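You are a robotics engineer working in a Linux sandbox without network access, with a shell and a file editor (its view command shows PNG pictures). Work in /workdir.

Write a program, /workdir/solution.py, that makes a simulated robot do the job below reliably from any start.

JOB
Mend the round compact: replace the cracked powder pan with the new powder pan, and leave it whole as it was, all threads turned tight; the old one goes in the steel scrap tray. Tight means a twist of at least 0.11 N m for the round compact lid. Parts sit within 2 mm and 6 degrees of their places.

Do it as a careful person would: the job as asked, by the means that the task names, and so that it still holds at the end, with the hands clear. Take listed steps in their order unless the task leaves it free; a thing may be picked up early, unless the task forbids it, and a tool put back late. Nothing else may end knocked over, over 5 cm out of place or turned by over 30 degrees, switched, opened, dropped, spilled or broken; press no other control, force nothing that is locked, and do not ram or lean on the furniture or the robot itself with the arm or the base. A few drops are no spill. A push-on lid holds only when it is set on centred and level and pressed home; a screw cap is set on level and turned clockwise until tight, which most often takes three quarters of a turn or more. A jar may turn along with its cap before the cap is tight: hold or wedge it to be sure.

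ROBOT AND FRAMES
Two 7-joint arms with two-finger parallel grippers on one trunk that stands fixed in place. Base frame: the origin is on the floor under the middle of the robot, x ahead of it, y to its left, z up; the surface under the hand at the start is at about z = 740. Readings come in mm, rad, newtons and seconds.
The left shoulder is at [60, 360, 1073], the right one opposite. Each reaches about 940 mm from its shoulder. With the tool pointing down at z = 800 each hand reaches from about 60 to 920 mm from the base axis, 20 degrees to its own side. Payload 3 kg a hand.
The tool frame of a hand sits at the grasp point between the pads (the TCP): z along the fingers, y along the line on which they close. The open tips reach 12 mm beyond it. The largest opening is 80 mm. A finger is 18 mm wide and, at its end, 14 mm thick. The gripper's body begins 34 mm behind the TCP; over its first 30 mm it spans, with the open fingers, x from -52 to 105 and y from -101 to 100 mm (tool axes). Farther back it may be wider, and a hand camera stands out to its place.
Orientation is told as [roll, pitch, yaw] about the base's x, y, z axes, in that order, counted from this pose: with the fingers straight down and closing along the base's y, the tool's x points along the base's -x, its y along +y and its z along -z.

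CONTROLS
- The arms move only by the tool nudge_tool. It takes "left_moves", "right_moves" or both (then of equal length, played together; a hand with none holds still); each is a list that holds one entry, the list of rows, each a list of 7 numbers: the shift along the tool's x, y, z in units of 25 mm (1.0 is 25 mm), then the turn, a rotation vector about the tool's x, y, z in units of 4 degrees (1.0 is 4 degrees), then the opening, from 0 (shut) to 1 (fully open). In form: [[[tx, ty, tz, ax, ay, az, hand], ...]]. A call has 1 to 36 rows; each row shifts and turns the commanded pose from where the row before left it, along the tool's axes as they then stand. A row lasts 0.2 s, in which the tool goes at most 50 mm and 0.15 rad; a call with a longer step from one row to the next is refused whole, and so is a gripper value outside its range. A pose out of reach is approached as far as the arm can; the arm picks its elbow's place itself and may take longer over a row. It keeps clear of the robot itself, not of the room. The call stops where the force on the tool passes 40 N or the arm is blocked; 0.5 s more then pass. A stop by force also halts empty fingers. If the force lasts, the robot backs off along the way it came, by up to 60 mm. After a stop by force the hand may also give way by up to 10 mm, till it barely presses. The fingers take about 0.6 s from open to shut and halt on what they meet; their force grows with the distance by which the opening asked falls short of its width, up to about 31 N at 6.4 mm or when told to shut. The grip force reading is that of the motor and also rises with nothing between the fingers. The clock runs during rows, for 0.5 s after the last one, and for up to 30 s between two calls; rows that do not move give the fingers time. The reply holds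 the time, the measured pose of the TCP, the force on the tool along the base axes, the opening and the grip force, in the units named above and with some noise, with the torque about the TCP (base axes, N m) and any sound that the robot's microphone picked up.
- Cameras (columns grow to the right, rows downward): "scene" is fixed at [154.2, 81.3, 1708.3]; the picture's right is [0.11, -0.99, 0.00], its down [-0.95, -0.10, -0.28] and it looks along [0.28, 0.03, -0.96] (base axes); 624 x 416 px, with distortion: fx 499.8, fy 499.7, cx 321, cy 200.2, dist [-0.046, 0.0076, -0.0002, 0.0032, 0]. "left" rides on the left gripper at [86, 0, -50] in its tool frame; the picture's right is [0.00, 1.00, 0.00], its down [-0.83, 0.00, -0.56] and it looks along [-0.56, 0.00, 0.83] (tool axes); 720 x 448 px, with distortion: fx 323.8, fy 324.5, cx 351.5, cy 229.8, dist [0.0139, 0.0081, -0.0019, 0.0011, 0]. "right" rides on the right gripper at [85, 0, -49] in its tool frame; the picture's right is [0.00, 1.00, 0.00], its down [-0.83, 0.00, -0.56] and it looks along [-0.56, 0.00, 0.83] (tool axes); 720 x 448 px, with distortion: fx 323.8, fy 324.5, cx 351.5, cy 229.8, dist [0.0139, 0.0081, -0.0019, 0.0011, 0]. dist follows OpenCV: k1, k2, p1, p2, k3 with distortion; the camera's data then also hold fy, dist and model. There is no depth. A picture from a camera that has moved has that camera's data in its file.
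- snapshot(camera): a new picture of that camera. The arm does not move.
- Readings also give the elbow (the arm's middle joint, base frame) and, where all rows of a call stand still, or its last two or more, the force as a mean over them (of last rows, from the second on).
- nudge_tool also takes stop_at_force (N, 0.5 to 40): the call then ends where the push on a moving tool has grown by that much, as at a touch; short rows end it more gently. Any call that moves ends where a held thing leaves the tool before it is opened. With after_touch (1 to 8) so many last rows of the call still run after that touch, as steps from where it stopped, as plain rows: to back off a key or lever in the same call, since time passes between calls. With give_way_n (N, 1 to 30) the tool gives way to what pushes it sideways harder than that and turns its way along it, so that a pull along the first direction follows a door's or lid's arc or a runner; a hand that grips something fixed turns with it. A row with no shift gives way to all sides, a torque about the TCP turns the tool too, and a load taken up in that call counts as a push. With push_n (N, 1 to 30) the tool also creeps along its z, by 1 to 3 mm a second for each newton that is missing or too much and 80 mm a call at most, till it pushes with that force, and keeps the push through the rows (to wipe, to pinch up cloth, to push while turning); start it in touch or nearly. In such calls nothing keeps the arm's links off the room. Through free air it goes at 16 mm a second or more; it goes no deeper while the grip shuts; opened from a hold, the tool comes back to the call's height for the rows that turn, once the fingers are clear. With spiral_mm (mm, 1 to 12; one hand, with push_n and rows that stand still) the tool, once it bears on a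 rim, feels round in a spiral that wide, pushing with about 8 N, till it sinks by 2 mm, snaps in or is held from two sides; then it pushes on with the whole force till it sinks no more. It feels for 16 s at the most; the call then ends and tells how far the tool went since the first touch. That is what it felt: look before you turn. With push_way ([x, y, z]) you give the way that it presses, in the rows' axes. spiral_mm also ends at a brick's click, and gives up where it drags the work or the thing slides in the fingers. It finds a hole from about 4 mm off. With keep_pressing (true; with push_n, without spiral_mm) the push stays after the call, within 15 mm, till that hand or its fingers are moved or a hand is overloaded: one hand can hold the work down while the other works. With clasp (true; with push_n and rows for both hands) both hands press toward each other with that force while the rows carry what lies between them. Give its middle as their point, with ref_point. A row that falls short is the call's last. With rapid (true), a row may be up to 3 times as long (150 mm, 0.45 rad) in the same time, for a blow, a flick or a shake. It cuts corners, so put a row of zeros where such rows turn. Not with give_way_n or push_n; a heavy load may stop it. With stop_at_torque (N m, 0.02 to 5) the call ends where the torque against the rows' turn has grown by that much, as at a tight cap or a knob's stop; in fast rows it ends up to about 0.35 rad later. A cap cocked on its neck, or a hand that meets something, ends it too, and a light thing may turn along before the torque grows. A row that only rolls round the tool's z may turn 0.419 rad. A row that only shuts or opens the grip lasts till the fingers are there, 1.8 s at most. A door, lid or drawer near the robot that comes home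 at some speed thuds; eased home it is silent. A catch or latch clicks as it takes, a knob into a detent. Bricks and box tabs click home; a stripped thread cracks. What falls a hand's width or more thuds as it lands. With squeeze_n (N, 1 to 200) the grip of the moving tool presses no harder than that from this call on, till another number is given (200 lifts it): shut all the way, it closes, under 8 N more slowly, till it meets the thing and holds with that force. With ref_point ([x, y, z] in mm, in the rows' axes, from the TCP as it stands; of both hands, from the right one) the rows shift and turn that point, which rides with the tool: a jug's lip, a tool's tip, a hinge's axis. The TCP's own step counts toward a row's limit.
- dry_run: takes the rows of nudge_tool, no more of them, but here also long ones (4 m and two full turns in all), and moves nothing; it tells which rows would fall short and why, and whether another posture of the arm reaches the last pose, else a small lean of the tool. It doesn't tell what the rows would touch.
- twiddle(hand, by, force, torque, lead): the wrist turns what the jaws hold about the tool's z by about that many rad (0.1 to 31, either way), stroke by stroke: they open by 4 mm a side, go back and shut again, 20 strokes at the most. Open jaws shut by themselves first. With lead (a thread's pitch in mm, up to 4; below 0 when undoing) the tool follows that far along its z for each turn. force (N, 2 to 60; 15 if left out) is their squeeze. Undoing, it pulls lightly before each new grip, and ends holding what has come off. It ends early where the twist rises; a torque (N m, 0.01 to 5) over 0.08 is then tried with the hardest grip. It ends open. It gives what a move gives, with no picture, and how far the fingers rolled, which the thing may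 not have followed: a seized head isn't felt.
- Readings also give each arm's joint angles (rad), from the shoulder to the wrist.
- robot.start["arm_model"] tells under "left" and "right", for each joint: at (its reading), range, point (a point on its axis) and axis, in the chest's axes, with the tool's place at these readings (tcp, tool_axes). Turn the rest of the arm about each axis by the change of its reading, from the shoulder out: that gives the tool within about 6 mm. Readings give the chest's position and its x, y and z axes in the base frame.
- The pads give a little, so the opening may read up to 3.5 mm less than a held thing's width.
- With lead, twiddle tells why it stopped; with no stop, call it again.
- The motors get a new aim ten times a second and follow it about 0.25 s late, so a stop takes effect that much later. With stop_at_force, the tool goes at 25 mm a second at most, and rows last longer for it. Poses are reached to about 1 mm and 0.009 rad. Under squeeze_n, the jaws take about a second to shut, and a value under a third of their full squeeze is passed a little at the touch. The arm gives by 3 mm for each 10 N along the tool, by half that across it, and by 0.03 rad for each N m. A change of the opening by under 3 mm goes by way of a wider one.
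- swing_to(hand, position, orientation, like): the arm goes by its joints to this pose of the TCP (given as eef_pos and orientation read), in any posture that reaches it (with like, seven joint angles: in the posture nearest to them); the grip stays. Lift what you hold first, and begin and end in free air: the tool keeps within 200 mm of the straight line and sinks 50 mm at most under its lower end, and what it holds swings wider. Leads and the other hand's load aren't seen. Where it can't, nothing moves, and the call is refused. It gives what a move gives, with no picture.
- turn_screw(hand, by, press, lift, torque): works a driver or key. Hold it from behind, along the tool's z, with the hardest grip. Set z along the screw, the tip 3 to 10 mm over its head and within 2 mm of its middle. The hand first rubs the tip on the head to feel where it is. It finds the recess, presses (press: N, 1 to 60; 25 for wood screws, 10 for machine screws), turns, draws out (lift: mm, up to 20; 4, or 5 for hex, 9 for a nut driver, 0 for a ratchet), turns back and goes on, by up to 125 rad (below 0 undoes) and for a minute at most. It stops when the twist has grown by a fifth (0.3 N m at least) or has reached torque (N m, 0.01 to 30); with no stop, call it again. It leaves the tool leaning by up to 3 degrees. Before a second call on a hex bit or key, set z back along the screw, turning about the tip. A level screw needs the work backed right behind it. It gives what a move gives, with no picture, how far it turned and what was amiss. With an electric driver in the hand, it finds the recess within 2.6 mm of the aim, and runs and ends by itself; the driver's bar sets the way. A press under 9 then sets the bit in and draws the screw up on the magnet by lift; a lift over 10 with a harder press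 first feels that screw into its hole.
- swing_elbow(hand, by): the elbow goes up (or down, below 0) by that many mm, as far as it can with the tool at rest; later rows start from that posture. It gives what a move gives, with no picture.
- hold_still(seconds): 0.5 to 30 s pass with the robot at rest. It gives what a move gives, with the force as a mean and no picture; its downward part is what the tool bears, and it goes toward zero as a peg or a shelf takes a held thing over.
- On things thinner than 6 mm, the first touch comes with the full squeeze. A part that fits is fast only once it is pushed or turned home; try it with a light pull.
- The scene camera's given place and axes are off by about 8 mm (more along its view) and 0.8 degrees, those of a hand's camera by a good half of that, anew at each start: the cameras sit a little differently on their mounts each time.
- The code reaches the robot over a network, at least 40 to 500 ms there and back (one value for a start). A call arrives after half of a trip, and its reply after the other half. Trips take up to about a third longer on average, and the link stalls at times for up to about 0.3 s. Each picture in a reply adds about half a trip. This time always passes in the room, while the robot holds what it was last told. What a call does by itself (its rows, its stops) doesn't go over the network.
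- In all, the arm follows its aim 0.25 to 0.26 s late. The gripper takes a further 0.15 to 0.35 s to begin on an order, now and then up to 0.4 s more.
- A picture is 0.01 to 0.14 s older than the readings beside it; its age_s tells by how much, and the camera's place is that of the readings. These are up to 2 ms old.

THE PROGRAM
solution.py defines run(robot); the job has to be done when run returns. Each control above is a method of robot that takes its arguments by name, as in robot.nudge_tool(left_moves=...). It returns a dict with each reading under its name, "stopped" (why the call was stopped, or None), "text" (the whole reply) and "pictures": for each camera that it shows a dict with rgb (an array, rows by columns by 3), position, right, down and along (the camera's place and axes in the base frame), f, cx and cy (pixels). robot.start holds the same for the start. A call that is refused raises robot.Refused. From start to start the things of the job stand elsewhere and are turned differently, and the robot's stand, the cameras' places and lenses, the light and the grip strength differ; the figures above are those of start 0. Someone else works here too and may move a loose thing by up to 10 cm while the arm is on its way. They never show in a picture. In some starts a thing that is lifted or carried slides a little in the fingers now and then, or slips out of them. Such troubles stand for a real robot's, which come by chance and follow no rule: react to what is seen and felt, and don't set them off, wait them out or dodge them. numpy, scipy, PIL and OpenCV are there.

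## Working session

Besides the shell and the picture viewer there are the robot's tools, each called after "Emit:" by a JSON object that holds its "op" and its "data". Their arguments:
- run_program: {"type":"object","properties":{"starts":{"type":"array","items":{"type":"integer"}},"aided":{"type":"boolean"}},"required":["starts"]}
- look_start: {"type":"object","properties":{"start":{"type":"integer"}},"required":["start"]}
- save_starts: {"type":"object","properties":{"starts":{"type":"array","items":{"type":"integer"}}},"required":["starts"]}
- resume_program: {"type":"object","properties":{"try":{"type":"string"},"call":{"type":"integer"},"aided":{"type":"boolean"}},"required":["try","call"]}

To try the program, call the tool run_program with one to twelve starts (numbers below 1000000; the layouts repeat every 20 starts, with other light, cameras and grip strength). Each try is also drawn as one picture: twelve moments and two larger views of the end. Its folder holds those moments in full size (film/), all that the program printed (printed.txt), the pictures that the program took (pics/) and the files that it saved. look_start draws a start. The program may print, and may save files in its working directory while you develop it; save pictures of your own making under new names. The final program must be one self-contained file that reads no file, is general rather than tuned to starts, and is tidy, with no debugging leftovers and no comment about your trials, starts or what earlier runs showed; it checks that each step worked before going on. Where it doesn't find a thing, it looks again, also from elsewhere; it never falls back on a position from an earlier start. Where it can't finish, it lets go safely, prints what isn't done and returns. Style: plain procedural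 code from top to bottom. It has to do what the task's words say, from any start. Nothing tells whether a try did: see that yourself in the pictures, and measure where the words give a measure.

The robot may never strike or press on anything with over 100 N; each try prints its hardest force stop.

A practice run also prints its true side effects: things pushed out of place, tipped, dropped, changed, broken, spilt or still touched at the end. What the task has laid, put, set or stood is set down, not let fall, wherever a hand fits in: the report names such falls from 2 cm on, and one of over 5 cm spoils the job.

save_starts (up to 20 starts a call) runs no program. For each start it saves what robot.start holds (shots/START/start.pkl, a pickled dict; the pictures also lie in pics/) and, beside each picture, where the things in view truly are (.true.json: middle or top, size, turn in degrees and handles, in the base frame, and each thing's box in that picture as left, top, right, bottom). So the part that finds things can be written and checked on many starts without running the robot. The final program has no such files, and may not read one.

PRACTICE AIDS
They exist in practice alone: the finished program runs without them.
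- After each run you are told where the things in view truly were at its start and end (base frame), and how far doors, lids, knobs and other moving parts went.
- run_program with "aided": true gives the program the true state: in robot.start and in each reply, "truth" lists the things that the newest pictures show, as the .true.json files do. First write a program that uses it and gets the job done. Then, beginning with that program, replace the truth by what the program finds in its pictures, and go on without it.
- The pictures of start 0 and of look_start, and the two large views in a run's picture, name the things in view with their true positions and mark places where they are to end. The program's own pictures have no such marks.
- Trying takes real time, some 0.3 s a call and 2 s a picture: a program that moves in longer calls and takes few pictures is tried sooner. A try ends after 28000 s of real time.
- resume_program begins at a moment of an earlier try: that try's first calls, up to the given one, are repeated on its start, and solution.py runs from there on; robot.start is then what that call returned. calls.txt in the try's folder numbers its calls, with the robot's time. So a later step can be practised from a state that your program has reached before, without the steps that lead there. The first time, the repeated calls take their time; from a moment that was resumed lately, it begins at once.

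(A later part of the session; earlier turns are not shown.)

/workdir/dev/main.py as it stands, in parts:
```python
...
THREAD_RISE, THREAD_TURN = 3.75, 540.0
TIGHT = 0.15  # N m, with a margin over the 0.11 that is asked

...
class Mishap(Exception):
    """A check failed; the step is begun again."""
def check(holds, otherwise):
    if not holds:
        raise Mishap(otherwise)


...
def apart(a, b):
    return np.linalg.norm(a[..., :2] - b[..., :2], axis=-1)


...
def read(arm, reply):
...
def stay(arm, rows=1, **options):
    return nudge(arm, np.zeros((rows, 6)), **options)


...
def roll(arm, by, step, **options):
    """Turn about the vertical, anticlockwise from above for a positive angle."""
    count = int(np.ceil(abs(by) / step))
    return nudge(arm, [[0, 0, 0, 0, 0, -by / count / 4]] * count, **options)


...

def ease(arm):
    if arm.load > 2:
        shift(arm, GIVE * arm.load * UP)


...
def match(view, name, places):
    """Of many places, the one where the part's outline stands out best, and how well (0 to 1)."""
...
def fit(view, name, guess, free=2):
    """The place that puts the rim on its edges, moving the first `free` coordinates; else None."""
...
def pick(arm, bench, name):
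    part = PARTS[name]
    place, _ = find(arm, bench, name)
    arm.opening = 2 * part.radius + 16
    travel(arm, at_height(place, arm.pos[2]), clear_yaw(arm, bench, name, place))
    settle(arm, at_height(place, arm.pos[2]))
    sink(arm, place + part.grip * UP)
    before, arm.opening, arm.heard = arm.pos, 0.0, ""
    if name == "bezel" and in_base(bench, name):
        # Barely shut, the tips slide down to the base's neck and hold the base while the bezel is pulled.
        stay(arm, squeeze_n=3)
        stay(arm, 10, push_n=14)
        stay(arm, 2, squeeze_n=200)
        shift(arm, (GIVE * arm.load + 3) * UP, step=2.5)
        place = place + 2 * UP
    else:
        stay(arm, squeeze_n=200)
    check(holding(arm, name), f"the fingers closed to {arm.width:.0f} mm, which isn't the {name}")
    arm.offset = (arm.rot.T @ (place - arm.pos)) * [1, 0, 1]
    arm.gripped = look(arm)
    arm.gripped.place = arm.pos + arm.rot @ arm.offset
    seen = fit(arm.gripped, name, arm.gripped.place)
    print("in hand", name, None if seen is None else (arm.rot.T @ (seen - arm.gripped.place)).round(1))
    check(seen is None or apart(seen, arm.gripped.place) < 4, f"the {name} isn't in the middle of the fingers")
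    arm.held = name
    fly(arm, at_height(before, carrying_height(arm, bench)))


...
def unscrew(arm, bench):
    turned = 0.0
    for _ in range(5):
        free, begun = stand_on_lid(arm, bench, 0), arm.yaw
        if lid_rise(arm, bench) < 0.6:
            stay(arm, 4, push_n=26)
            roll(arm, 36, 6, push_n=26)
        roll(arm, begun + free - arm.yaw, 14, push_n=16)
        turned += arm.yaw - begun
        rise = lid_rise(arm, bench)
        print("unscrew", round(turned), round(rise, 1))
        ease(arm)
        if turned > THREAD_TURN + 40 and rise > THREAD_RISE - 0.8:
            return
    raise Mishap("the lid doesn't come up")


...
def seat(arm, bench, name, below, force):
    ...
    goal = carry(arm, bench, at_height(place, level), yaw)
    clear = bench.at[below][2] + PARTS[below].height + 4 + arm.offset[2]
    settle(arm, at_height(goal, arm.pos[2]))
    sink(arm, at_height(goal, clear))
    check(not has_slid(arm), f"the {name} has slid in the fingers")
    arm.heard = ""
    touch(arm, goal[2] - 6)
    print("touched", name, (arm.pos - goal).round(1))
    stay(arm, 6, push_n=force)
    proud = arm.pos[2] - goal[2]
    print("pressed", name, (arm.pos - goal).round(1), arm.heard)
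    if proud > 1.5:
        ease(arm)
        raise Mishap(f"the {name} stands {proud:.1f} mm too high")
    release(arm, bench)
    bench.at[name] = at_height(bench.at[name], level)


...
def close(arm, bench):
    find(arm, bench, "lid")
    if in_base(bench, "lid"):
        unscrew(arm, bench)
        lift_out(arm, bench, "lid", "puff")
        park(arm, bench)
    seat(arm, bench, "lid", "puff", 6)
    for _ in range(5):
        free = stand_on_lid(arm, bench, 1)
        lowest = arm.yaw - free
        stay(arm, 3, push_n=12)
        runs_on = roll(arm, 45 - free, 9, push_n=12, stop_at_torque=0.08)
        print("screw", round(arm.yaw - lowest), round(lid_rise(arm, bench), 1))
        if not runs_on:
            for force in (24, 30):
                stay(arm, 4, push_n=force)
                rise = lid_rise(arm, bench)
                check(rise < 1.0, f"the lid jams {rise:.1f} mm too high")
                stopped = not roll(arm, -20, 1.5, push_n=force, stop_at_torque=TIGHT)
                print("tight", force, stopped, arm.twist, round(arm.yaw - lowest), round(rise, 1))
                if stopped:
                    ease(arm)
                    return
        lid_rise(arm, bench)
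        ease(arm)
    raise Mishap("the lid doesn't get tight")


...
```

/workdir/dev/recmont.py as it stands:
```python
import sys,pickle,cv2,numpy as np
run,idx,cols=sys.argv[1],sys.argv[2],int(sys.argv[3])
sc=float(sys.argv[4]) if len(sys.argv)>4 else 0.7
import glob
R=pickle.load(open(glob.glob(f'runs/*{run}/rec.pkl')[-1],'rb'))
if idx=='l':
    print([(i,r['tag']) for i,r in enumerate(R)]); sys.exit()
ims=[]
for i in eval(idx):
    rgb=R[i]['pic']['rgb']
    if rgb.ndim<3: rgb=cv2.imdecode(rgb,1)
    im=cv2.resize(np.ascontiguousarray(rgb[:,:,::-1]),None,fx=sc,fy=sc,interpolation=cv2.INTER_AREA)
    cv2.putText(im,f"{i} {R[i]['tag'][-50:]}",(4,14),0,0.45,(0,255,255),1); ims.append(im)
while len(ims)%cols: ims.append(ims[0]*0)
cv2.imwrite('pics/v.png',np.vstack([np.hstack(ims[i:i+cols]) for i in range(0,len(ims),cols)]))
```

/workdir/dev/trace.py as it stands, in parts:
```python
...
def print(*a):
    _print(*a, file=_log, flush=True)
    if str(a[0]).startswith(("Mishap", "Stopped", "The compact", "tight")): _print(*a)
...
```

Emit:
{"op": "resume_program", "data": {"try": "026_start1", "call": 37, "aided": true}}

```text
start 1: the program ran to its end; ended at 155 s after 54 calls; force stops 0; side effects: pot lid is still touched; picture: runs/028_start1/film.png
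truly, at the start (base frame, mm): round compact base middle [378.0, -9.0, 760.0], turned -121.0 degrees; new powder pan middle [391.0, -160.0, 758.0], turned 150.0 degrees; round compact lid middle [378.0, -9.0, 780.0], turned -121.0 degrees; scrap tray top [497.0, 64.0, 756.0], turned -172.0 degrees; black sock tray middle [585.0, -425.0, 757.0], turned -90.0 degrees; steel scrap tray middle [497.0, 64.0, 759.0], turned -172.0 degrees; repairs work board middle [445.0, 40.0, 746.0], turned -90.0 degrees; compact leaflet middle [742.0, -32.0, 873.0], turned -89.0 degrees; white guest towel middle [546.0, -650.0, 757.0]
truly, at the end (base frame, mm): round compact base middle [396.0, 14.0, 760.0], turned -128.0 degrees; new powder pan middle [392.0, -159.0, 758.0], turned 150.0 degrees; round compact lid middle [396.0, 14.0, 780.0], turned -128.0 degrees; scrap tray top [498.0, 65.0, 756.0], turned -172.0 degrees; repairs work board middle [446.0, 41.0, 746.0], turned -90.0 degrees; steel scrap tray middle [498.0, 65.0, 759.0], turned -172.0 degrees; compact leaflet middle [742.0, -32.0, 873.0], turned -89.0 degrees
up yaw -50.5 z 811.6 F 1.1 T -0.01  
roll yaw 50.0 z 812.5 F 0.5 T 0.0  
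push yaw 49.5 z 807.9 F 32.2 T -0.01 (-121.0, -121.0, 0.0) 
push yaw 49.5 z 807.8 F 29.8 T 0.01  
ccw 0.05 yaw 49.6 z 808.3 F 2.8 T -0.03 (-121.0, -121.0, 0.0) S
push yaw 49.8 z 807.8 F 31.3 T 0.01  
ccw 0.08 yaw 49.9 z 808.3 F 3.8 T -0.04 (-120.0, -121.0, 1.0) S
push yaw 50.1 z 807.7 F 30.7 T 0.01  
ccw 0.11 yaw 50.1 z 808.2 F 4.7 T -0.06 (-119.0, -120.0, 1.0) S
push yaw 50.3 z 807.8 F 29.2 T 0.02  
ccw 0.14 yaw 50.4 z 808.3 F 5.4 T -0.04 (-118.0, -120.0, 2.0) S
push yaw 50.6 z 807.7 F 30.0 T 0.0  
ccw 0.18 yaw 51.1 z 808.2 F 5.7 T -0.04 (-117.0, -120.0, 3.0) S
push yaw 51.2 z 808.0 F 27.7 T -0.03  
ccw 0.22 yaw 54.7 z 808.4 F 6.7 T 0.01 (-114.0, -119.0, 5.0) S
ccw yaw 104.9 z 808.0 F 29.3 T -0.01 (-67.0, -117.0, 50.0) 
cw 0.05 yaw 78.1 z 808.5 F 6.2 T 0.03 (-94.0, -119.0, 25.0) S
cw 0.07 yaw 75.1 z 808.5 F 8.3 T -0.02 (-97.0, -119.0, 22.0) S
cw 0.09 yaw 72.1 z 808.5 F 6.6 T -0.02 (-100.0, -119.0, 19.0) S
cw 0.11 yaw 68.9 z 808.5 F 6.0 T 0.04 (-103.0, -120.0, 17.0) S
cw 0.13 yaw 66.0 z 808.4 F 6.8 T 0.03 (-106.0, -121.0, 15.0) S
cw 0.15 yaw 61.1 z 808.5 F 7.5 T 0.05 (-111.0, -122.0, 11.0) S
cw 0.18 yaw 56.4 z 808.2 F 7.5 T 0.02 (-116.0, -123.0, 7.0) S
cw 0.21 yaw 44.4 z 808.1 F 6.9 T 0.04 (-128.0, -128.0, 0.0) S
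cw 0.25 yaw 44.1 z 808.3 F 5.4 T 0.05 (-128.0, -128.0, 0.0) S
cw 0.30 yaw 43.7 z 808.1 F 7.4 T 0.04 (-128.0, -128.0, 0.0) S
```

```bash
cd /workdir; python3 - <<'E'
s=open('dev/main.py').read()
def rep(a,b,n=1):
    global s
    assert s.count(a)==n,(a,s.count(a))
    s=s.replace(a,b)
rep('''TIGHT = 0.15  # N m, with a margin over the 0.11 that is asked''','''TIGHT = (0.21, 0.15)  # N m: the twist aimed at and the least accepted, both over the 0.11 that is asked''')
rep('''def ease(arm):''','''def press(arm, force):
    for _ in range(4):
        stay(arm, 5, push_n=force)
        if arm.load > 0.7 * force - 1:
            return
    raise Mishap("the hand finds nothing to press on")


def ease(arm):''')
rep('''    seen = fit(arm.gripped, name, arm.gripped.place)
    print("in hand", name, None if seen is None else (arm.rot.T @ (seen - arm.gripped.place)).round(1))
    check(seen is None or apart(seen, arm.gripped.place) < 4, f"the {name} isn't in the middle of the fingers")
''','')
rep('''            stay(arm, 4, push_n=26)
            roll(arm, 36, 6, push_n=26)''','''            press(arm, 28)
            roll(arm, 36, 6, push_n=28)''')
rep('''    stay(arm, 6, push_n=force)
''','''    press(arm, force)
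''')
rep('''        stay(arm, 3, push_n=12)
        runs_on = roll(arm, 45 - free, 9, push_n=12, stop_at_torque=0.08)
''','''        press(arm, 16)
        runs_on = roll(arm, 90 - free, 9, push_n=16, stop_at_torque=0.07)
''')
rep('''            for force in (24, 30):
                stay(arm, 4, push_n=force)
''','''            for twist in TIGHT:
                press(arm, 30)
''')
rep('''                stopped = not roll(arm, -20, 1.5, push_n=force, stop_at_torque=TIGHT)
                print("tight", force, stopped,''','''                stopped = not roll(arm, -45, 1.5, push_n=30, stop_at_torque=twist)
                print("tight", twist, stopped,''')
open('dev/main.py','w').write(s)
E
cat dev/main.py dev/trace.py > solution.py
```

```text
(no output)
```

Emit:
{"op": "run_program", "data": {"starts": [8,10,12,4,9,11,13,14], "aided": true}}

```text
start 8: the program ran to its end; ended at 506 s after 346 calls; force stops 0; side effects: none; picture: runs/029_start8/film.png
truly, at the start (base frame, mm): round compact base middle [645.0, -150.0, 760.0], turned -46.0 degrees; new powder pan middle [504.0, -288.0, 758.0], turned 9.0 degrees; round compact lid middle [645.0, -150.0, 780.0], turned -46.0 degrees; scrap tray top [596.0, -9.0, 756.0], turned 12.0 degrees; steel scrap tray middle [596.0, -9.0, 759.0], turned 12.0 degrees; repairs work board middle [584.0, -67.0, 746.0], turned -86.0 degrees
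truly, at the end (base frame, mm): round compact base middle [659.0, -145.0, 760.0], turned -48.0 degrees; new powder pan middle [659.0, -146.0, 770.0], turned 5.0 degrees; round compact lid middle [659.0, -145.0, 780.0], turned 5.0 degrees; cracked powder pan middle [592.0, -10.0, 762.0], turned -72.0 degrees; scrap tray top [596.0, -8.0, 756.0], turned 12.0 degrees; repairs work board middle [584.0, -66.0, 746.0], turned -86.0 degrees; steel scrap tray middle [596.0, -8.0, 759.0], turned 12.0 degrees; compact leaflet middle [922.0, -47.0, 873.0], turned -91.0 degrees
tight 0.21 True 0.05 177 -0.6
The compact is mended and the cracked pan is in the scrap tray.

start 10: the program ran to its end; ended at 655 s after 462 calls; force stops 0; side effects: none; picture: runs/029_start10/film.png
truly, at the start (base frame, mm): round compact base middle [350.0, -7.0, 760.0], turned -105.0 degrees; new powder pan middle [444.0, -18.0, 758.0], turned 178.0 degrees; round compact lid middle [350.0, -7.0, 780.0], turned -105.0 degrees; scrap tray top [510.0, 201.0, 756.0], turned -93.0 degrees; steel scrap tray middle [510.0, 201.0, 759.0], turned -93.0 degrees; compact leaflet middle [771.0, 80.0, 873.0], turned -93.0 degrees; repairs work board middle [432.0, 39.0, 746.0], turned -93.0 degrees; black sock tray middle [585.0, -475.0, 757.0], turned -90.0 degrees
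truly, at the end (base frame, mm): round compact base middle [360.0, -16.0, 760.0], turned -96.0 degrees; round compact lid middle [360.0, -16.0, 780.0], turned -39.0 degrees; cracked powder pan middle [510.0, 202.0, 762.0], turned -147.0 degrees; scrap tray top [510.0, 201.0, 756.0], turned -93.0 degrees; repairs work board middle [432.0, 39.0, 746.0], turned -93.0 degrees; steel scrap tray middle [510.0, 201.0, 759.0], turned -93.0 degrees; black sock tray middle [585.0, -475.0, 757.0], turned -90.0 degrees; pink face cloth middle [356.0, -715.0, 761.0]; white guest towel middle [546.0, -700.0, 757.0]; compact leaflet middle [771.0, 80.0, 873.0], turned -93.0 degrees
Mishap: the puff is off centre.
Mishap: the puff stands 1.6 mm too high.
Mishap: the puff is off centre.
tight 0.21 True 0.02 177 -0.5
The compact is mended and the cracked pan is in the scrap tray.

start 12: the program ran to its end; ended at 546 s after 332 calls; force stops 0; side effects: none; picture: runs/029_start12/film.png
truly, at the start (base frame, mm): round compact base middle [361.0, 5.0, 760.0], turned -53.0 degrees; new powder pan middle [404.0, -149.0, 758.0], turned -136.0 degrees; round compact lid middle [361.0, 5.0, 780.0], turned -53.0 degrees; scrap tray top [501.0, 124.0, 756.0], turned -17.0 degrees; steel scrap tray middle [501.0, 124.0, 759.0], turned -17.0 degrees; repairs work board middle [478.0, 44.0, 746.0], turned -91.0 degrees; compact leaflet middle [829.0, 103.0, 873.0], turned -105.0 degrees; black sock tray middle [635.0, -375.0, 757.0], turned -90.0 degrees
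truly, at the end (base frame, mm): round compact base middle [370.0, 1.0, 760.0], turned -56.0 degrees; round compact lid middle [370.0, 1.0, 780.0], turned -6.0 degrees; cracked powder pan middle [501.0, 124.0, 762.0], turned -19.0 degrees; scrap tray top [502.0, 123.0, 756.0], turned -17.0 degrees; repairs work board middle [479.0, 44.0, 746.0], turned -91.0 degrees; steel scrap tray middle [502.0, 123.0, 759.0], turned -17.0 degrees; pink face cloth middle [406.0, -615.0, 761.0]; white guest towel middle [596.0, -600.0, 757.0]; black sock tray middle [635.0, -375.0, 757.0], turned -90.0 degrees
tight 0.21 True 0.01 176 -0.7
The compact is mended and the cracked pan is in the scrap tray.

start 4: the program ran to its end; ended at 439 s after 263 calls; force stops 0; side effects: pot bezel is still touched; picture: runs/029_start4/film.png
truly, at the start (base frame, mm): round compact base middle [570.0, -99.0, 760.0], turned -112.0 degrees; new powder pan middle [653.0, -89.0, 758.0], turned -99.0 degrees; round compact lid middle [570.0, -99.0, 780.0], turned -112.0 degrees; scrap tray top [662.0, 136.0, 756.0], turned -94.0 degrees; steel scrap tray middle [662.0, 136.0, 759.0], turned -94.0 degrees; repairs work board middle [581.0, -24.0, 746.0], turned -94.0 degrees; compact leaflet middle [933.0, 17.0, 873.0], turned -92.0 degrees; black sock tray middle [735.0, -525.0, 757.0], turned -90.0 degrees
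truly, at the end (base frame, mm): round compact base middle [522.0, 37.0, 762.0], turned -105.0 degrees; new powder pan middle [524.0, 37.0, 772.0], turned -98.0 degrees; powder puff middle [494.0, -168.0, 757.0], turned -108.0 degrees; gold bezel middle [523.0, 37.0, 777.0], turned -106.0 degrees; round compact lid middle [482.0, -57.0, 768.0], turned 127.0 degrees; cracked powder pan middle [663.0, 138.0, 762.0], turned -152.0 degrees; scrap tray top [662.0, 136.0, 756.0], turned -94.0 degrees; repairs work board middle [581.0, -24.0, 746.0], turned -94.0 degrees; steel scrap tray middle [662.0, 136.0, 759.0], turned -94.0 degrees; compact leaflet middle [933.0, 17.0, 873.0], turned -92.0 degrees; pink face cloth middle [506.0, -765.0, 761.0]
Mishap: the new pan stands 2.8 mm too high.
Mishap: the bezel stands 3.0 mm too high.
Mishap: there is no free place for the bezel.
Mishap: there is no free place for the bezel.
Mishap: there is no free place for the bezel.
Stopped: the bezel stands 3.0 mm too high. Not done: snap on the bezel, put in the puff, screw the lid tight.

start 9: the program ran to its end; ended at 559 s after 325 calls; force stops 0; side effects: none; picture: runs/029_start9/film.png
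truly, at the start (base frame, mm): round compact base middle [459.0, -77.0, 760.0], turned -42.0 degrees; new powder pan middle [380.0, -64.0, 758.0], turned 177.0 degrees; round compact lid middle [459.0, -77.0, 780.0], turned -42.0 degrees; scrap tray top [423.0, 57.0, 756.0], turned -54.0 degrees; steel scrap tray middle [423.0, 57.0, 759.0], turned -54.0 degrees; black sock tray middle [635.0, -475.0, 757.0], turned -90.0 degrees; repairs work board middle [477.0, -22.0, 746.0], turned -89.0 degrees; compact leaflet middle [826.0, 34.0, 873.0], turned -71.0 degrees
truly, at the end (base frame, mm): round compact base middle [471.0, -68.0, 760.0], turned -45.0 degrees; new powder pan middle [471.0, -68.0, 770.0], turned 172.0 degrees; round compact lid middle [471.0, -68.0, 780.0], turned 9.0 degrees; cracked powder pan middle [423.0, 58.0, 762.0], turned -53.0 degrees; scrap tray top [423.0, 58.0, 756.0], turned -54.0 degrees; repairs work board middle [477.0, -22.0, 746.0], turned -89.0 degrees; steel scrap tray middle [423.0, 58.0, 759.0], turned -54.0 degrees; compact leaflet middle [826.0, 34.0, 873.0], turned -71.0 degrees
tight 0.21 True 0.0 177 -0.4
The compact is mended and the cracked pan is in the scrap tray.

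start 11: the program ran to its end; ended at 254 s after 137 calls; force stops 0; side effects: none; picture: runs/029_start11/film.png
truly, at the start (base frame, mm): new powder pan middle [564.0, -66.0, 758.0], turned -140.0 degrees; round compact lid middle [390.0, -23.0, 780.0], turned -58.0 degrees; scrap tray top [558.0, 102.0, 756.0], turned -90.0 degrees; steel scrap tray middle [558.0, 102.0, 759.0], turned -90.0 degrees; repairs work board middle [487.0, -63.0, 746.0], turned -90.0 degrees; black sock tray middle [635.0, -525.0, 757.0], turned -90.0 degrees; compact leaflet middle [835.0, -19.0, 873.0], turned -76.0 degrees
truly, at the end (base frame, mm): round compact base middle [392.0, -24.0, 760.0], turned -55.0 degrees; new powder pan middle [564.0, -66.0, 758.0], turned -140.0 degrees; powder puff middle [392.0, -24.0, 785.0], turned -55.0 degrees; gold bezel middle [392.0, -24.0, 776.0], turned -55.0 degrees; round compact lid middle [446.0, -20.0, 781.0], turned 165.0 degrees; scrap tray top [558.0, 101.0, 756.0], turned -90.0 degrees; repairs work board middle [487.0, -63.0, 746.0], turned -90.0 degrees; steel scrap tray middle [558.0, 101.0, 759.0], turned -90.0 degrees; black sock tray middle [635.0, -525.0, 757.0], turned -90.0 degrees; compact leaflet middle [835.0, -19.0, 873.0], turned -76.0 degrees; pink face cloth middle [406.0, -765.0, 761.0]
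Mishap: the lid slipped in the fingers or out of them.
Mishap: the lid wasn't found.
Mishap: the lid wasn't found.
Mishap: the lid wasn't found.
Mishap: the lid wasn't found.
Stopped: the lid wasn't found. Not done: take off the lid, take out the puff, take off the bezel, put the cracked pan in the tray, put in the new pan, snap on the bezel, put in the puff, screw the lid tight.

start 13: the program ran to its end; ended at 625 s after 396 calls; force stops 0; side effects: none; picture: runs/029_start13/film.png
truly, at the start (base frame, mm): round compact base middle [563.0, -164.0, 760.0], turned -51.0 degrees; new powder pan middle [484.0, 23.0, 758.0], turned 135.0 degrees; round compact lid middle [563.0, -164.0, 780.0], turned -51.0 degrees; scrap tray top [612.0, 4.0, 756.0], turned 117.0 degrees; black sock tray middle [685.0, -475.0, 757.0], turned -90.0 degrees; steel scrap tray middle [612.0, 4.0, 759.0], turned 117.0 degrees; repairs work board middle [526.0, -9.0, 746.0], turned -92.0 degrees; compact leaflet middle [823.0, -19.0, 873.0], turned -93.0 degrees; white guest towel middle [646.0, -700.0, 757.0]; pink face cloth middle [456.0, -715.0, 761.0]
truly, at the end (base frame, mm): round compact base middle [574.0, -155.0, 760.0], turned -50.0 degrees; new powder pan middle [574.0, -155.0, 770.0], turned 131.0 degrees; round compact lid middle [574.0, -155.0, 780.0], turned -1.0 degrees; cracked powder pan middle [610.0, 3.0, 762.0], turned -60.0 degrees; scrap tray top [612.0, 4.0, 756.0], turned 117.0 degrees; repairs work board middle [527.0, -9.0, 746.0], turned -92.0 degrees; steel scrap tray middle [612.0, 4.0, 759.0], turned 117.0 degrees; compact leaflet middle [823.0, -19.0, 873.0], turned -93.0 degrees; black sock tray middle [685.0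, -475.0, 757.0], turned -90.0 degrees
Mishap: the compact wasn't where it had been.
Mishap: the bezel has slid in the fingers.
Mishap: the puff is off centre.
tight 0.21 True 0.06 178 -0.4
The compact is mended and the cracked pan is in the scrap tray.

start 14: the program ran to its end; ended at 387 s after 235 calls; force stops 0; side effects: pot bezel is still touched; picture: runs/029_start14/film.png
truly, at the start (base frame, mm): round compact base middle [577.0, -129.0, 760.0], turned -31.0 degrees; new powder pan middle [473.0, -50.0, 758.0], turned -22.0 degrees; round compact lid middle [577.0, -129.0, 780.0], turned -31.0 degrees; scrap tray top [547.0, 95.0, 756.0], turned -168.0 degrees; steel scrap tray middle [547.0, 95.0, 759.0], turned -168.0 degrees; repairs work board middle [541.0, 17.0, 746.0], turned -89.0 degrees; black sock tray middle [685.0, -425.0, 757.0], turned -90.0 degrees; compact leaflet middle [857.0, 107.0, 873.0], turned -90.0 degrees
truly, at the end (base frame, mm): round compact base middle [661.0, -165.0, 760.0], turned -26.0 degrees; new powder pan middle [661.0, -165.0, 770.0], turned -22.0 degrees; powder puff middle [480.0, -149.0, 757.0], turned -27.0 degrees; gold bezel middle [661.0, -165.0, 776.0], turned -27.0 degrees; round compact lid middle [617.0, -32.0, 768.0], turned -155.0 degrees; cracked powder pan middle [542.0, 93.0, 762.0], turned -56.0 degrees; scrap tray top [547.0, 95.0, 756.0], turned -168.0 degrees; repairs work board middle [541.0, 17.0, 746.0], turned -89.0 degrees; black sock tray middle [685.0, -425.0, 757.0], turned -90.0 degrees; steel scrap tray middle [547.0, 95.0, 759.0], turned -168.0 degrees; compact leaflet middle [857.0, 107.0, 873.0], turned -90.0 degrees
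Mishap: the bezel stands 1.5 mm too high.
Mishap: there is no free place for the bezel.
Mishap: there is no free place for the bezel.
Mishap: there is no free place for the bezel.
Stopped: the bezel stands 1.5 mm too high. Not done: snap on the bezel, put in the puff, screw the lid tight.
```

```bash
cd /workdir; cat > dev/tr.sh <<'E'
#!/bin/bash
# tr.sh run from to : condensed trace
awk -v a=$2 -v b=$3 '{ if ($1 ~ /^[0-9]+$/) n=$1; if (n>=a && n<=b) print }' runs/*$1/trace.txt | grep -v "^   [0-9]* .*\(settle\|let_go\)" | sed -e 's/stopped in row \([0-9]*\) ([a-z]* hand): the \(force\|torque\).*/STOP\1/' -e 's/take_off>//; s/put_in>//; s/look_down>//; s/lift_out>//' | cut -c1-170
E
chmod +x dev/tr.sh; grep -n -B1 "Mishap" runs/029_start4/trace.txt | cut -c1-100; dev/tr.sh 029_start4 145 265
```

```text
223-   174 put_in>seat>ease>shift 294.3 [573.2, -103.0, 785.4] 0 F [0.9, -0.3, -0.2] T -0.02 w 38.1 
224:Mishap: the new pan stands 2.8 mm too high.
--
309-   236 put_in>seat>ease>shift 382.0 [575.8, -103.4, 787.3] 0 F [-1.6, -1.0, 6.2] T -0.01 w 48.2 
310:Mishap: the bezel stands 3.0 mm too high.
--
319-   245 recover>park>shift 402.2 [523.6, 37.5, 787.6] 0 F [-0.3, 0.2, -0.5] T -0.02 w 48.2 33.1 s
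320:Mishap: there is no free place for the bezel.
--
329-   254 recover>park>shift 420.8 [522.5, 37.4, 787.7] 0 F [-0.1, -0.1, -0.2] T 0.02 w 48.2 32.6 s
330:Mishap: there is no free place for the bezel.
--
339-   263 recover>park>shift 439.4 [522.7, 37.2, 787.8] 0 F [-1.2, 0.1, 0.0] T -0.01 w 48.2 33.3 st
340:Mishap: there is no free place for the bezel.
   145 scrap>touch>shift 254.6 [662.5, 138.1, 775.1] -45 F [-0.8, 0.5, 0.7] T -0.01 w 38.0 32.8 STOP8
      truth cracked powder pan [662.0, 138.0, 762.0] tilt 0
   150 scrap>release>look picture 29
released cracked pan 0.98 1.0
   151 scrap>release>fly 261.3 [662.5, 138.3, 822.0] -45 F [0.2, -0.4, -1.0] T -0.01 w 49.7 0.0
   152 scrap>find>travel>fly 262.6 [701.8, 98.8, 821.3] -45 F [0.3, 0.2, 0.0] T 0.03 w 49.7 0.1
   153 scrap>find>look picture 30
      note cracked pan [662.4 137.8 755.7] err [ 0.4 -0.2 -0.3]
   154 scrap>find_tray>travel>fly 264.6 [701.8, 99.2, 882.3] -45 F [0.1, -0.6, 0.4] T 0.01 w 49.7 0.0
   155 scrap>find_tray>travel>fly 267.4 [662.5, 136.7, 882.7] 0 F [-1.2, -0.5, -0.4] T 0.02 w 49.7 0.1
   156 scrap>find_tray>look picture 31
   157 seat>find>travel>fly 271.2 [626.1, -88.2, 882.0] 15 F [0.3, -0.6, 1.1] T -0.01 w 49.7 0.0
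   158 seat>find>travel>fly 272.6 [627.3, -87.6, 822.1] 15 F [0.3, 0.2, 0.7] T 0.01 w 49.7 0.1
   159 seat>find>look picture 32
      note base [ 573.1 -102.2  752. ] err [ 0.1 -0.2  0. ]
   160 seat>pick>find>travel>fly 274.6 [699.4, -95.5, 823.1] 0 F [0.8, -0.6, 0.2] T 0.03 w 49.7 0.0
   161 seat>pick>find>look picture 33
      note new pan [652.5 -89.5 752. ] err [-0.5 -0.5  0. ]
   162 seat>pick>travel>fly 276.4 [652.9, -89.7, 822.1] 0 F [-0.6, 1.2, 0.4] T 0.04 w 55.7 0.1
   163 seat>pick>sink>shift 280.7 [652.4, -90.0, 771.4] 0 F [0.1, -0.1, -0.4] T -0.02 w 55.7 0.0
   164 seat>pick>stay 282.4 [652.4, -89.9, 771.5] 0 F [0.0, -0.9, 0.1] T 0.01 w 38.1 33.0
   165 seat>pick>look picture 34
   166 seat>pick>fly 284.2 [653.2, -89.4, 809.2] 0 F [-0.4, -0.8, 0.0] T 0.0 w 38.1 33.0
   167 seat>travel>fly 285.5 [628.2, -102.1, 809.6] 0 F [1.0, -0.1, 0.5] T 0.01 w 38.1 33.0
      truth new powder pan [627.0, -102.0, 796.0] tilt 1
   168 seat>look picture 35
      note base [ 573.  -102.1  752. ] err [-0.  -0.1  0. ]
   169 seat>carry>travel>fly 287.7 [572.5, -101.8, 809.3] 0 F [0.3, -0.2, -1.4] T 0.01 w 38.1 32.8
   170 seat>sink>shift 289.6 [572.9, -102.6, 791.9] 0 F [0.3, 1.3, -0.9] T 0.0 w 38.1 32.9
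      truth new powder pan [573.0, -103.0, 779.0] tilt 0
   171 seat>has_slid>look picture 36
slid? new pan 72 70
   172 seat>touch>shift 291.7 [573.3, -103.0, 786.6] 0 F [0.4, 0.6, -0.6] T 0.0 w 38.1 32.8 STOP6
touched new pan [ 0.4 -0.9  3.1]
   173 seat>press>stay 293.4 [573.8, -103.3, 786.3] 0 F [-3.1, 2.0, 5.8] T -0.01 w 38.1 32.5
pressed new pan [ 0.9 -1.2  2.8] 
   174 seat>ease>shift 294.3 [573.2, -103.0, 785.4] 0 F [0.9, -0.3, -0.2] T -0.02 w 38.1 33.1
Mishap: the new pan stands 2.8 mm too high.
   175 recover>park>carry>travel>fly 295.6 [573.4, -103.2, 809.4] 0 F [0.1, -0.1, -0.3] T 0.01 w 38.1 32.5
   176 recover>park>carry>travel>fly 298.8 [680.1, -4.2, 809.1] 0 F [-0.6, 0.1, -0.6] T 0.02 w 38.1 33.0
   177 recover>park>shift 301.5 [679.7, -5.8, 780.2] 0 F [0.1, 0.2, -0.1] T 0.01 w 38.1 32.7
   178 recover>park>touch>shift 304.0 [679.7, -6.0, 771.7] 0 F [-0.7, 0.3, 0.4] T 0.0 w 38.1 33.2 STOP9
      truth new powder pan [680.0, -6.0, 758.0] tilt 0
   183 recover>park>release>look picture 37
released new pan 0.98 0.0
   184 recover>park>release>fly 311.1 [679.6, -6.3, 821.4] 0 F [-0.1, 0.3, 0.1] T -0.04 w 55.6 0.1
   189 recover>fly 317.4 [679.8, -6.4, 821.9] 0 F [-0.2, 0.2, -0.2] T -0.01 w 67.6 0.0
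   190 seat>find>travel>fly 319.3 [626.3, -87.4, 821.7] 15 F [0.7, -0.2, 0.0] T -0.01 w 67.6 0.0
   191 seat>find>look picture 38
      note base [ 573.9 -102.9  752. ] err [-0.1  0.1  0. ]
   192 seat>pick>find>travel>fly 322.1 [734.3, -5.6, 821.8] 0 F [0.1, -0.4, 0.2] T 0.02 w 67.6 0.0
   193 seat>pick>find>look picture 39
      note new pan [680.1  -6.1 752.2] err [ 0.1 -0.1  0.2]
   194 seat>pick>travel>fly 323.9 [679.9, -5.9, 823.2] 0 F [0.1, -0.3, -0.7] T 0.03 w 55.4 0.0
   195 seat>pick>sink>shift 328.2 [680.0, -6.6, 770.8] 0 F [0.3, -0.5, -0.4] T -0.01 w 55.4 0.1
   196 seat>pick>stay 329.9 [680.0, -6.6, 770.9] 0 F [0.8, 0.1, -0.3] T 0.02 w 38.5 32.8
      truth new powder pan [680.0, -7.0, 759.0] tilt 1
   197 seat>pick>look picture 40
   198 seat>pick>fly 331.7 [679.9, -7.0, 807.9] 0 F [0.4, -0.2, -1.1] T 0.03 w 38.5 32.8
   199 seat>travel>fly 334.4 [629.6, -103.0, 808.4] 0 F [0.7, 0.2, -0.2] T 0.0 w 38.5 33.0
      truth new powder pan [629.0, -103.0, 797.0] tilt 1
   200 seat>look picture 41
      note base [ 573.8 -102.9  752. ] err [-0.2  0.1  0. ]
   201 seat>carry>travel>fly 336.7 [573.9, -103.3, 808.3] 0 F [-0.5, 0.2, -0.9] T 0.01 w 38.5 32.8
   202 seat>sink>shift 338.5 [573.6, -102.2, 791.9] 0 F [-0.8, -0.6, 0.2] T 0.01 w 38.5 33.0
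      truth new powder pan [574.0, -103.0, 780.0] tilt 1
   204 seat>has_slid>look picture 42
slid? new pan 72 71
   205 seat>touch>shift 342.2 [574.2, -102.9, 782.6] 0 F [0.5, 0.0, 1.0] T -0.04 w 38.5 32.8 STOP9
touched new pan [ 0.4 -0.  -0.1]
   206 seat>press>stay 343.9 [574.2, -103.0, 782.5] 0 F [0.9, 0.2, 5.4] T -0.02 w 38.5 32.5
pressed new pan [ 0.4 -0.1 -0.2] 
      truth new powder pan [574.0, -103.0, 770.0] tilt 0
   212 seat>release>look picture 43
released new pan 1.0 1.0
   213 seat>release>fly 351.9 [573.9, -103.0, 821.9] 0 F [0.8, -0.5, 0.3] T 0.01 w 56.0 0.0
   214 find>travel>fly 353.3 [629.2, -102.1, 821.4] 0 F [0.8, -0.1, 0.7] T 0.0 w 56.0 0.0
   215 find>look picture 44
      note new pan [ 574.  -102.8  764. ] err [0.  0.2 0. ]
centred new pan [-0.1  0.4 12. ]
   216 seat>find>travel>fly 355.2 [629.4, -103.6, 822.8] 0 F [-0.2, -0.4, 0.3] T -0.04 w 56.0 0.0
   217 seat>find>look picture 45
      note new pan [ 574.3 -102.8  764. ] err [0.3 0.2 0. ]
   218 seat>pick>find>travel>fly 357.8 [633.4, 15.4, 821.4] 15 F [0.3, -0.3, -0.1] T -0.01 w 56.0 0.1
   219 seat>pick>find>look picture 46
      note bezel [5.784e+02 4.000e-01 7.544e+02] err [-0.6 -0.6  2.4]
   220 seat>pick>travel>fly 359.7 [577.8, -0.7, 821.6] 15 F [0.1, -0.2, -0.1] T 0.04 w 65.7 0.1
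   222 seat>pick>sink>shift 364.8 [578.7, 0.8, 769.4] 15 F [0.0, 0.0, 1.6] T 0.01 w 65.7 0.0
   223 seat>pick>stay 366.6 [578.8, 1.0, 769.5] 15 F [0.9, 0.7, -0.1] T 0.01 w 48.2 33.2
   224 seat>pick>look picture 47
   225 seat>pick>fly 368.3 [579.1, 0.4, 804.2] 15 F [0.2, 1.2, 0.0] T 0.0 w 48.2 33.1
   226 seat>travel>fly 371.2 [629.2, -102.5, 804.5] 1 F [0.9, -0.3, 0.1] T 0.03 w 48.2 33.5
      truth gold bezel [630.0, -102.0, 794.0] tilt 1
   227 seat>look picture 48
      note new pan [ 574.4 -102.8  764. ] err [0.4 0.2 0. ]
   228 seat>carry>travel>fly 373.4 [575.1, -102.8, 805.3] 0 F [-0.4, -0.1, -0.3] T 0.02 w 48.2 33.2
   229 seat>sink>shift 374.9 [575.4, -102.1, 796.1] 0 F [-0.6, -0.1, 0.0] T 0.01 w 48.2 32.9
      truth gold bezel [576.0, -103.0, 786.0] tilt 0
   233 seat>has_slid>look picture 49
slid? bezel 43 33
   234 seat>touch>shift 379.5 [575.3, -102.9, 793.4] 0 F [0.5, 0.2, 0.2] T -0.01 w 48.2 33.3 STOP5
touched bezel [ 0.3 -0.1  9.3]
   235 seat>press>stay 381.1 [575.6, -103.4, 787.1] -1 F [-3.9, 2.7, 12.3] T 0.05 w 48.2 32.7 heard: snap
pressed bezel [ 0.6 -0.6  3. ] heard: snap
   236 seat>ease>shift 382.0 [575.8, -103.4, 787.3] 0 F [-1.6, -1.0, 6.2] T -0.01 w 48.2 33.3
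Mishap: the bezel stands 3.0 mm too high.
   237 recover>park>carry>travel>fly 383.3 [575.6, -102.8, 801.9] 0 F [-0.4, 0.2, -2.4] T -0.02 w 48.2 33.0
   238 recover>park>carry>travel>fly 386.6 [592.8, -1.8, 804.7] 15 F [0.1, -0.6, -1.1] T -0.03 w 48.2 32.8
   239 recover>park>shift 388.8 [592.9, -2.2, 787.7] 15 F [-0.2, 0.5, -0.3] T -0.03 w 48.2 32.8 STOP8
   240 recover>park>carry>travel>fly 390.9 [592.8, -3.0, 805.2] 15 F [0.0, 0.2, -1.1] T 0.02 w 48.2 32.8
   241 recover>park>carry>travel>fly 393.0 [655.8, -40.1, 804.6] 0 F [0.8, -0.1, -1.0] T -0.02 w 48.2 32.9
   242 recover>park>shift 395.2 [655.8, -40.2, 787.8] 0 F [0.1, 0.1, 0.2] T 0.01 w 48.2 33.1 STOP8
   243 recover>park>carry>travel>fly 396.5 [655.1, -39.5, 804.0] 0 F [0.1, 0.1, -1.1] T 0.01 w 48.2 32.5
   244 recover>park>carry>travel>fly 400.0 [523.7, 36.9, 805.9] 0 F [0.5, 1.4, -0.9] T 0.02 w 48.2 32.9
   245 recover>park>shift 402.2 [523.6, 37.5, 787.6] 0 F [-0.3, 0.2, -0.5] T -0.02 w 48.2 33.1 STOP8
Mishap: there is no free place for the bezel.
   246 recover>park>carry>travel>fly 403.5 [522.9, 37.3, 804.5] 0 F [0.8, 1.1, -1.2] T 0.02 w 48.2 32.4
   247 recover>park>carry>travel>fly 405.8 [593.9, -2.7, 804.9] 15 F [-0.1, 0.3, -0.7] T -0.02 w 48.2 33.0
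   248 recover>park>shift 408.0 [592.9, -2.9, 787.7] 15 F [0.3, 0.3, -0.2] T 0.03 w 48.2 33.0 STOP8
   249 recover>park>carry>travel>fly 409.3 [592.8, -2.6, 804.9] 15 F [0.1, -0.6, -1.4] T -0.03 w 48.2 33.2
   250 recover>park>carry>travel>fly 411.5 [656.4, -39.6, 805.3] 0 F [0.0, -0.3, -0.6] T -0.02 w 48.2 32.9
   251 recover>park>shift 413.8 [656.1, -39.9, 787.6] 0 F [0.5, 0.6, -0.2] T -0.02 w 48.2 32.5 STOP8
   252 recover>park>carry>travel>fly 415.1 [655.3, -39.9, 804.5] 0 F [0.1, -0.8, -0.9] T -0.02 w 48.2 33.3
   253 recover>park>carry>travel>fly 418.6 [523.8, 38.4, 804.8] 0 F [0.0, -0.7, -1.2] T 0.0 w 48.2 32.7
   254 recover>park>shift 420.8 [522.5, 37.4, 787.7] 0 F [-0.1, -0.1, -0.2] T 0.02 w 48.2 32.6 STOP8
Mishap: there is no free place for the bezel.
   255 recover>park>carry>travel>fly 422.1 [522.7, 37.6, 805.1] 0 F [0.3, 0.2, -0.7] T 0.0 w 48.2 32.9
   256 recover>park>carry>travel>fly 424.4 [592.9, -2.7, 804.4] 15 F [-0.4, 0.2, -0.6] T 0.0 w 48.2 33.5
   257 recover>park>shift 426.6 [593.1, -2.9, 787.6] 15 F [-0.8, -1.0, 1.1] T 0.01 w 48.2 33.0 STOP8
   258 recover>park>carry>travel>fly 427.9 [593.1, -2.8, 804.9] 15 F [-0.1, -0.3, -0.4] T 0.01 w 48.2 32.8
   259 recover>park>carry>travel>fly 430.0 [656.4, -38.8, 804.3] 1 F [-0.4, 0.5, -1.1] T -0.03 w 48.2 32.8
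   260 recover>park>shift 432.4 [656.0, -40.3, 787.6] 0 F [0.8, -0.3, -0.5] T 0.01 w 48.2 33.6 STOP8
   261 recover>park>carry>travel>fly 433.7 [655.5, -40.0, 804.5] 0 F [-0.1, -0.2, -0.9] T -0.02 w 48.2 33.1
   262 recover>park>carry>travel>fly 437.1 [522.8, 36.6, 805.3] 0 F [-0.5, -0.3, -0.8] T 0.03 w 48.2 32.8
   263 recover>park>shift 439.4 [522.7, 37.2, 787.8] 0 F [-1.2, 0.1, 0.0] T -0.01 w 48.2 33.3 STOP8
Mishap: there is no free place for the bezel.
Stopped: the bezel stands 3.0 mm too high. Not done: snap on the bezel, put in the puff, screw the lid tight.
```

```bash
cd /workdir; for s in 14 10 13 11; do echo == $s; grep -n "Mishap\|touched\|pressed\|centred\|slid?" runs/029_start$s/trace.txt | grep -v "^[0-9]*:   " | cut -c1-90; done; echo; grep -h "note" runs/029_*/trace.txt | sed 's/.*note //' | python3 -c "
import sys,re,numpy as np,collections
D=collections.defaultdict(list)
for l in sys.stdin:
    m=re.match(r'(.*?) \[(.*?)\] err \[(.*?)\]',l)
    if m:
        p=np.array(m[2].split(),float); e=np.array(m[3].split(),float); D[m[1],round((p[2]-e[2])/4)*4].append(e)
for k,v in sorted(D.items()):
    v=np.array(v); print(k,len(v),'mean',v.mean(0).round(2),'sd',v.std(0).round(2),'max',abs(v).max(0))
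"
```

```text
== 14
219:slid? new pan 72 65
221:touched new pan [-0.7 -0.1  0.2]
223:pressed new pan [ 0.4  0.2 -0.1] 
236:centred new pan [-0.2 -0.5 12. ]
261:slid? bezel 32 29
263:touched bezel [-0.2  0.4  8.4]
265:pressed bezel [0.2 0.7 1.5] heard: snap
267:Mishap: the bezel stands 1.5 mm too high.
277:Mishap: there is no free place for the bezel.
287:Mishap: there is no free place for the bezel.
297:Mishap: there is no free place for the bezel.
== 10
232:slid? new pan 72 63
234:touched new pan [ 0.4 -0.5  3. ]
236:pressed new pan [ 0.3 -0.3 -0.5] 
249:centred new pan [-0.2  0.6 12. ]
279:slid? bezel 40 40
281:touched bezel [-0.4  0.1  7.1]
283:pressed bezel [-0.  -0.4  0.3] heard: snap
331:slid? puff 39 34
333:touched puff [ 0.8 -0.5 -0.5]
335:pressed puff [ 0.9 -0.7 -0.6] 
351:centred puff [-2.1  0.4 10. ]
352:Mishap: the puff is off centre.
378:slid? puff 29 23
380:touched puff [ 1.2 -0.   1.7]
382:pressed puff [ 1.3 -0.2  1.6] 
384:Mishap: the puff stands 1.6 mm too high.
425:slid? puff 40 40
427:touched puff [1.2 0.2 1.1]
429:pressed puff [ 0.8 -0.3  0.3] 
442:centred puff [ 1.2  1.2 10. ]
443:Mishap: the puff is off centre.
492:slid? puff 40 40
494:touched puff [ 0.2 -0.6 -0.1]
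496:pressed puff [ 0.4 -0.8 -0.2] 
509:centred puff [-0.5 -0.2 10. ]
537:slid? lid 35 35
539:touched lid [-0.1  0.5 -0.2]
541:pressed lid [ 0.1  0.4 -0.4] 
== 13
30:Mishap: the compact wasn't where it had been.
229:slid? new pan 72 62
231:touched new pan [-0.   0.1  0.1]
233:pressed new pan [ 0.4  0.2 -0. ] 
246:centred new pan [-0.2  0.3 12. ]
271:slid? bezel 21 10
272:Mishap: the bezel has slid in the fingers.
320:slid? bezel 24 18
322:touched bezel [0.6 0.3 1. ]
324:pressed bezel [1.2 0.4 0.9] heard: snap
362:slid? puff 37 34
364:touched puff [-0.1 -0.1 -0.9]
366:pressed puff [-0.   0.  -0.9] 
379:centred puff [-2.  -0.5 10. ]
380:Mishap: the puff is off centre.
408:slid? puff 38 37
410:touched puff [0.7 0.1 0. ]
412:pressed puff [ 0.9  0.2 -0.1] 
425:centred puff [-0.3  0.2 10. ]
454:slid? lid 27 27
456:touched lid [ 0.6 -0.   0.5]
458:pressed lid [0.7 0.1 0.2] 
== 11
79:Mishap: the lid slipped in the fingers or out of them.
98:Mishap: the lid wasn't found.
118:Mishap: the lid wasn't found.
138:Mishap: the lid wasn't found.
155:Mishap: the lid wasn't found.

('base', 752) 23 mean [ 0.1  -0.12  0.09] sd [0.35 0.3  0.09] max [0.7 0.6 0.2]
('bezel', 752) 8 mean [-0.62 -0.1   1.62] sd [0.68 0.38 0.67] max [1.7 0.6 2.4]
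('bezel', 768) 46 mean [0.24 0.36 0.59] sd [0.5  0.6  2.16] max [ 2.2  3.2 10.7]
('cracked pan', 756) 7 mean [ 0.13 -0.14  0.11] sd [0.25 0.29 0.22] max [0.5 0.5 0.4]
('cracked pan', 764) 14 mean [0.09 0.36 0.1 ] sd [0.19 0.14 0.09] max [0.6 0.7 0.2]
('lid', 748) 2 mean [-14.75  -0.15  36.9 ] sd [2.85 0.55 1.4 ] max [17.6  0.7 38.3]
('lid', 752) 11 mean [ 0.14  0.34 -0.23] sd [0.39 0.24 0.2 ] max [0.9 0.9 0.6]
('lid', 764) 31 mean [-0.8  -0.12  0.62] sd [2.54 2.18 2.5 ] max [ 9.6  7.4 10.1]
('lid', 768) 26 mean [ 0.08  0.07 -0.2 ] sd [0.37 0.32 0.25] max [0.8 0.6 0.7]
('new pan', 752) 9 mean [ 0.09 -0.04  0.12] sd [0.37 0.32 0.09] max [0.8 0.7 0.2]
('new pan', 764) 23 mean [ 0.07 -0.04  0.1 ] sd [0.34 0.26 0.09] max [0.7 0.5 0.2]
('puff', 752) 6 mean [ 0.15 -0.02 -0.17] sd [0.59 0.23 0.78] max [1.1 0.4 1.5]
('puff', 776) 2 mean [0.75 0.2  2.2 ] sd [0.05 0.   0.  ] max [0.8 0.2 2.2]
('puff', 780) 40 mean [-0.03  0.07  0.12] sd [0.47 0.36 0.09] max [1.  0.7 0.2]
```

```bash
cd /workdir; dev/tr.sh 029_start11 50 110; python3 dev/recmont.py 029_start11 '[11,12,13,14,15,16]' 2 0.9
```

```text
   52 unscrew>stand_on_lid>feel_top>touch>shift 108.1 [390.9, -24.2, 810.6] 112 F [0.9, 0.6, 0.8] T 0.04 w 26.4 0.0 STOP7
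   53 unscrew>roll 113.2 [392.4, -24.8, 811.9] 52 F [-0.8, 1.9, 17.9] T -0.06 w 26.5 0.4
unscrew 601 3.6
   54 unscrew>ease>shift 114.3 [392.4, -24.5, 812.1] 52 F [0.6, -0.5, 6.8] T 0.02 w 26.4 0.5
   55 pick>find>travel>fly 115.6 [391.3, -23.1, 819.0] 52 F [-1.1, 0.4, 0.3] T 0.02 w 26.4 0.1
   56 pick>find>travel>fly 118.7 [446.9, -25.4, 822.1] 0 F [0.0, 0.3, -0.3] T 0.04 w 26.4 0.0
      truth round compact lid [392.0, -24.0, 784.0] tilt 0
   57 pick>find>look picture 11
      note lid [391.8 -24.  767.6] err [-0.2 -0.  -0.4]
   58 pick>travel>fly 120.9 [392.6, -24.7, 822.3] 0 F [0.6, 0.1, 0.5] T 0.0 w 75.4 0.2
   61 pick>sink>shift 125.5 [392.0, -23.8, 791.6] 0 F [0.1, -0.2, -0.4] T -0.01 w 75.4 0.1
   62 pick>stay 127.2 [392.0, -23.8, 791.7] 0 F [0.2, 0.6, 0.4] T 0.03 w 58.1 27.4
   63 pick>look picture 12
   64 pick>fly 128.8 [392.4, -23.4, 820.1] 0 F [0.2, 1.0, -0.1] T -0.01 w 58.1 27.4
   65 travel>fly 131.4 [444.1, -23.7, 822.5] 0 F [0.3, -1.1, 0.0] T 0.01 w 0.2 21.2 stopped in row 5 (left hand): the held thing left the tool; the commanded pose is now 
Mishap: the lid slipped in the fingers or out of them.
   70 recover>fly 136.9 [444.0, -23.9, 822.1] 0 F [-0.4, 1.3, -0.6] T 0.0 w 26.1 0.1
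   71 find>travel>fly 138.2 [500.3, -23.5, 821.3] 0 F [-1.0, -0.9, 0.2] T 0.0 w 26.1 0.1
      truth gold bezel [392.0, -24.0, 776.0] tilt 0
      truth round compact lid [446.0, -20.0, 781.0] tilt 33
   72 find>look picture 13
   73 find>travel>fly 140.8 [499.5, -22.8, 952.8] 0 F [0.8, 0.2, 0.0] T 0.01 w 26.1 0.0
   74 find>travel>fly 142.5 [444.7, -24.0, 952.0] 0 F [0.2, 0.2, -0.4] T 0.01 w 26.1 0.0
      truth powder puff [392.0, -24.0, 785.0] tilt 0
   75 find>look picture 14
   76 find>travel>fly 145.3 [444.3, -23.9, 1052.2] 0 F [0.1, -0.3, 0.2] T 0.03 w 26.1 0.0
   77 find>travel>fly 146.6 [482.7, -62.1, 1051.9] 0 F [-0.3, 1.6, -0.5] T 0.0 w 26.1 0.1
   78 find>look picture 15
   79 find>travel>fly 152.6 [483.3, -62.8, 1051.8] -90 F [-0.1, 0.3, 0.5] T 0.03 w 26.1 0.1
   80 find>look picture 16
Mishap: the lid wasn't found.
   85 recover>fly 159.6 [483.3, -62.7, 1051.9] -90 F [0.1, 0.0, 0.4] T -0.01 w 38.1 0.1
   86 find>travel>fly 164.5 [498.5, -23.7, 1051.0] 0 F [0.4, 0.1, -0.3] T 0.02 w 38.1 0.1
   87 find>travel>fly 167.6 [500.4, -24.9, 823.1] 0 F [0.5, -0.2, 0.9] T -0.03 w 38.1 0.0
   88 find>look picture 17
      note lid [434.1 -20.7 783.5] err [-11.9  -0.7  35.5]
   89 pick>find>travel>fly 169.2 [488.7, -20.9, 821.9] 0 F [0.0, -1.2, 0.0] T -0.02 w 38.1 0.1
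   90 pick>find>look picture 18
   91 pick>find>travel>fly 171.9 [489.0, -19.8, 951.6] 0 F [-0.5, -0.3, 0.6] T 0.0 w 38.1 0.1
   92 pick>find>travel>fly 173.6 [432.8, -21.1, 952.3] 0 F [-1.1, 0.0, 0.5] T -0.02 w 38.1 0.1
   93 pick>find>look picture 19
   94 pick>find>travel>fly 176.6 [434.0, -21.4, 1052.1] 0 F [0.9, -0.6, 0.2] T 0.02 w 38.1 0.1
   95 pick>find>travel>fly 178.1 [482.7, -62.1, 1051.6] 0 F [-0.2, -0.2, 0.5] T 0.0 w 38.1 0.0
   96 pick>find>look picture 20
   97 pick>find>travel>fly 184.1 [482.2, -61.9, 1051.0] -90 F [0.5, -0.4, 0.1] T -0.01 w 38.1 0.0
   98 pick>find>look picture 21
Mishap: the lid wasn't found.
   103 recover>fly 191.3 [482.2, -61.9, 1050.9] -90 F [0.2, 0.6, 0.1] T 0.0 w 50.1 0.1
   104 find>travel>fly 196.2 [489.0, -21.0, 1051.1] 0 F [-0.4, 0.2, 0.5] T 0.0 w 50.1 0.0
   105 find>travel>fly 199.3 [490.0, -20.6, 821.8] 0 F [-0.1, -0.1, -0.1] T 0.0 w 50.1 0.1
   106 find>look picture 22
      note lid [428.4 -19.6 786.3] err [-17.6   0.4  38.3]
   107 pick>find>travel>fly 201.0 [482.9, -20.4, 822.0] 0 F [1.2, -0.4, 0.2] T 0.03 w 50.1 0.0
   108 pick>find>look picture 23
   109 pick>find>travel>fly 203.7 [483.5, -21.2, 952.5] 0 F [0.5, -0.6, 0.6] T 0.02 w 50.1 0.1
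   110 pick>find>travel>fly 205.3 [427.1, -19.1, 952.4] 0 F [-0.1, 0.2, -0.5] T -0.03 w 50.1 0.2
```

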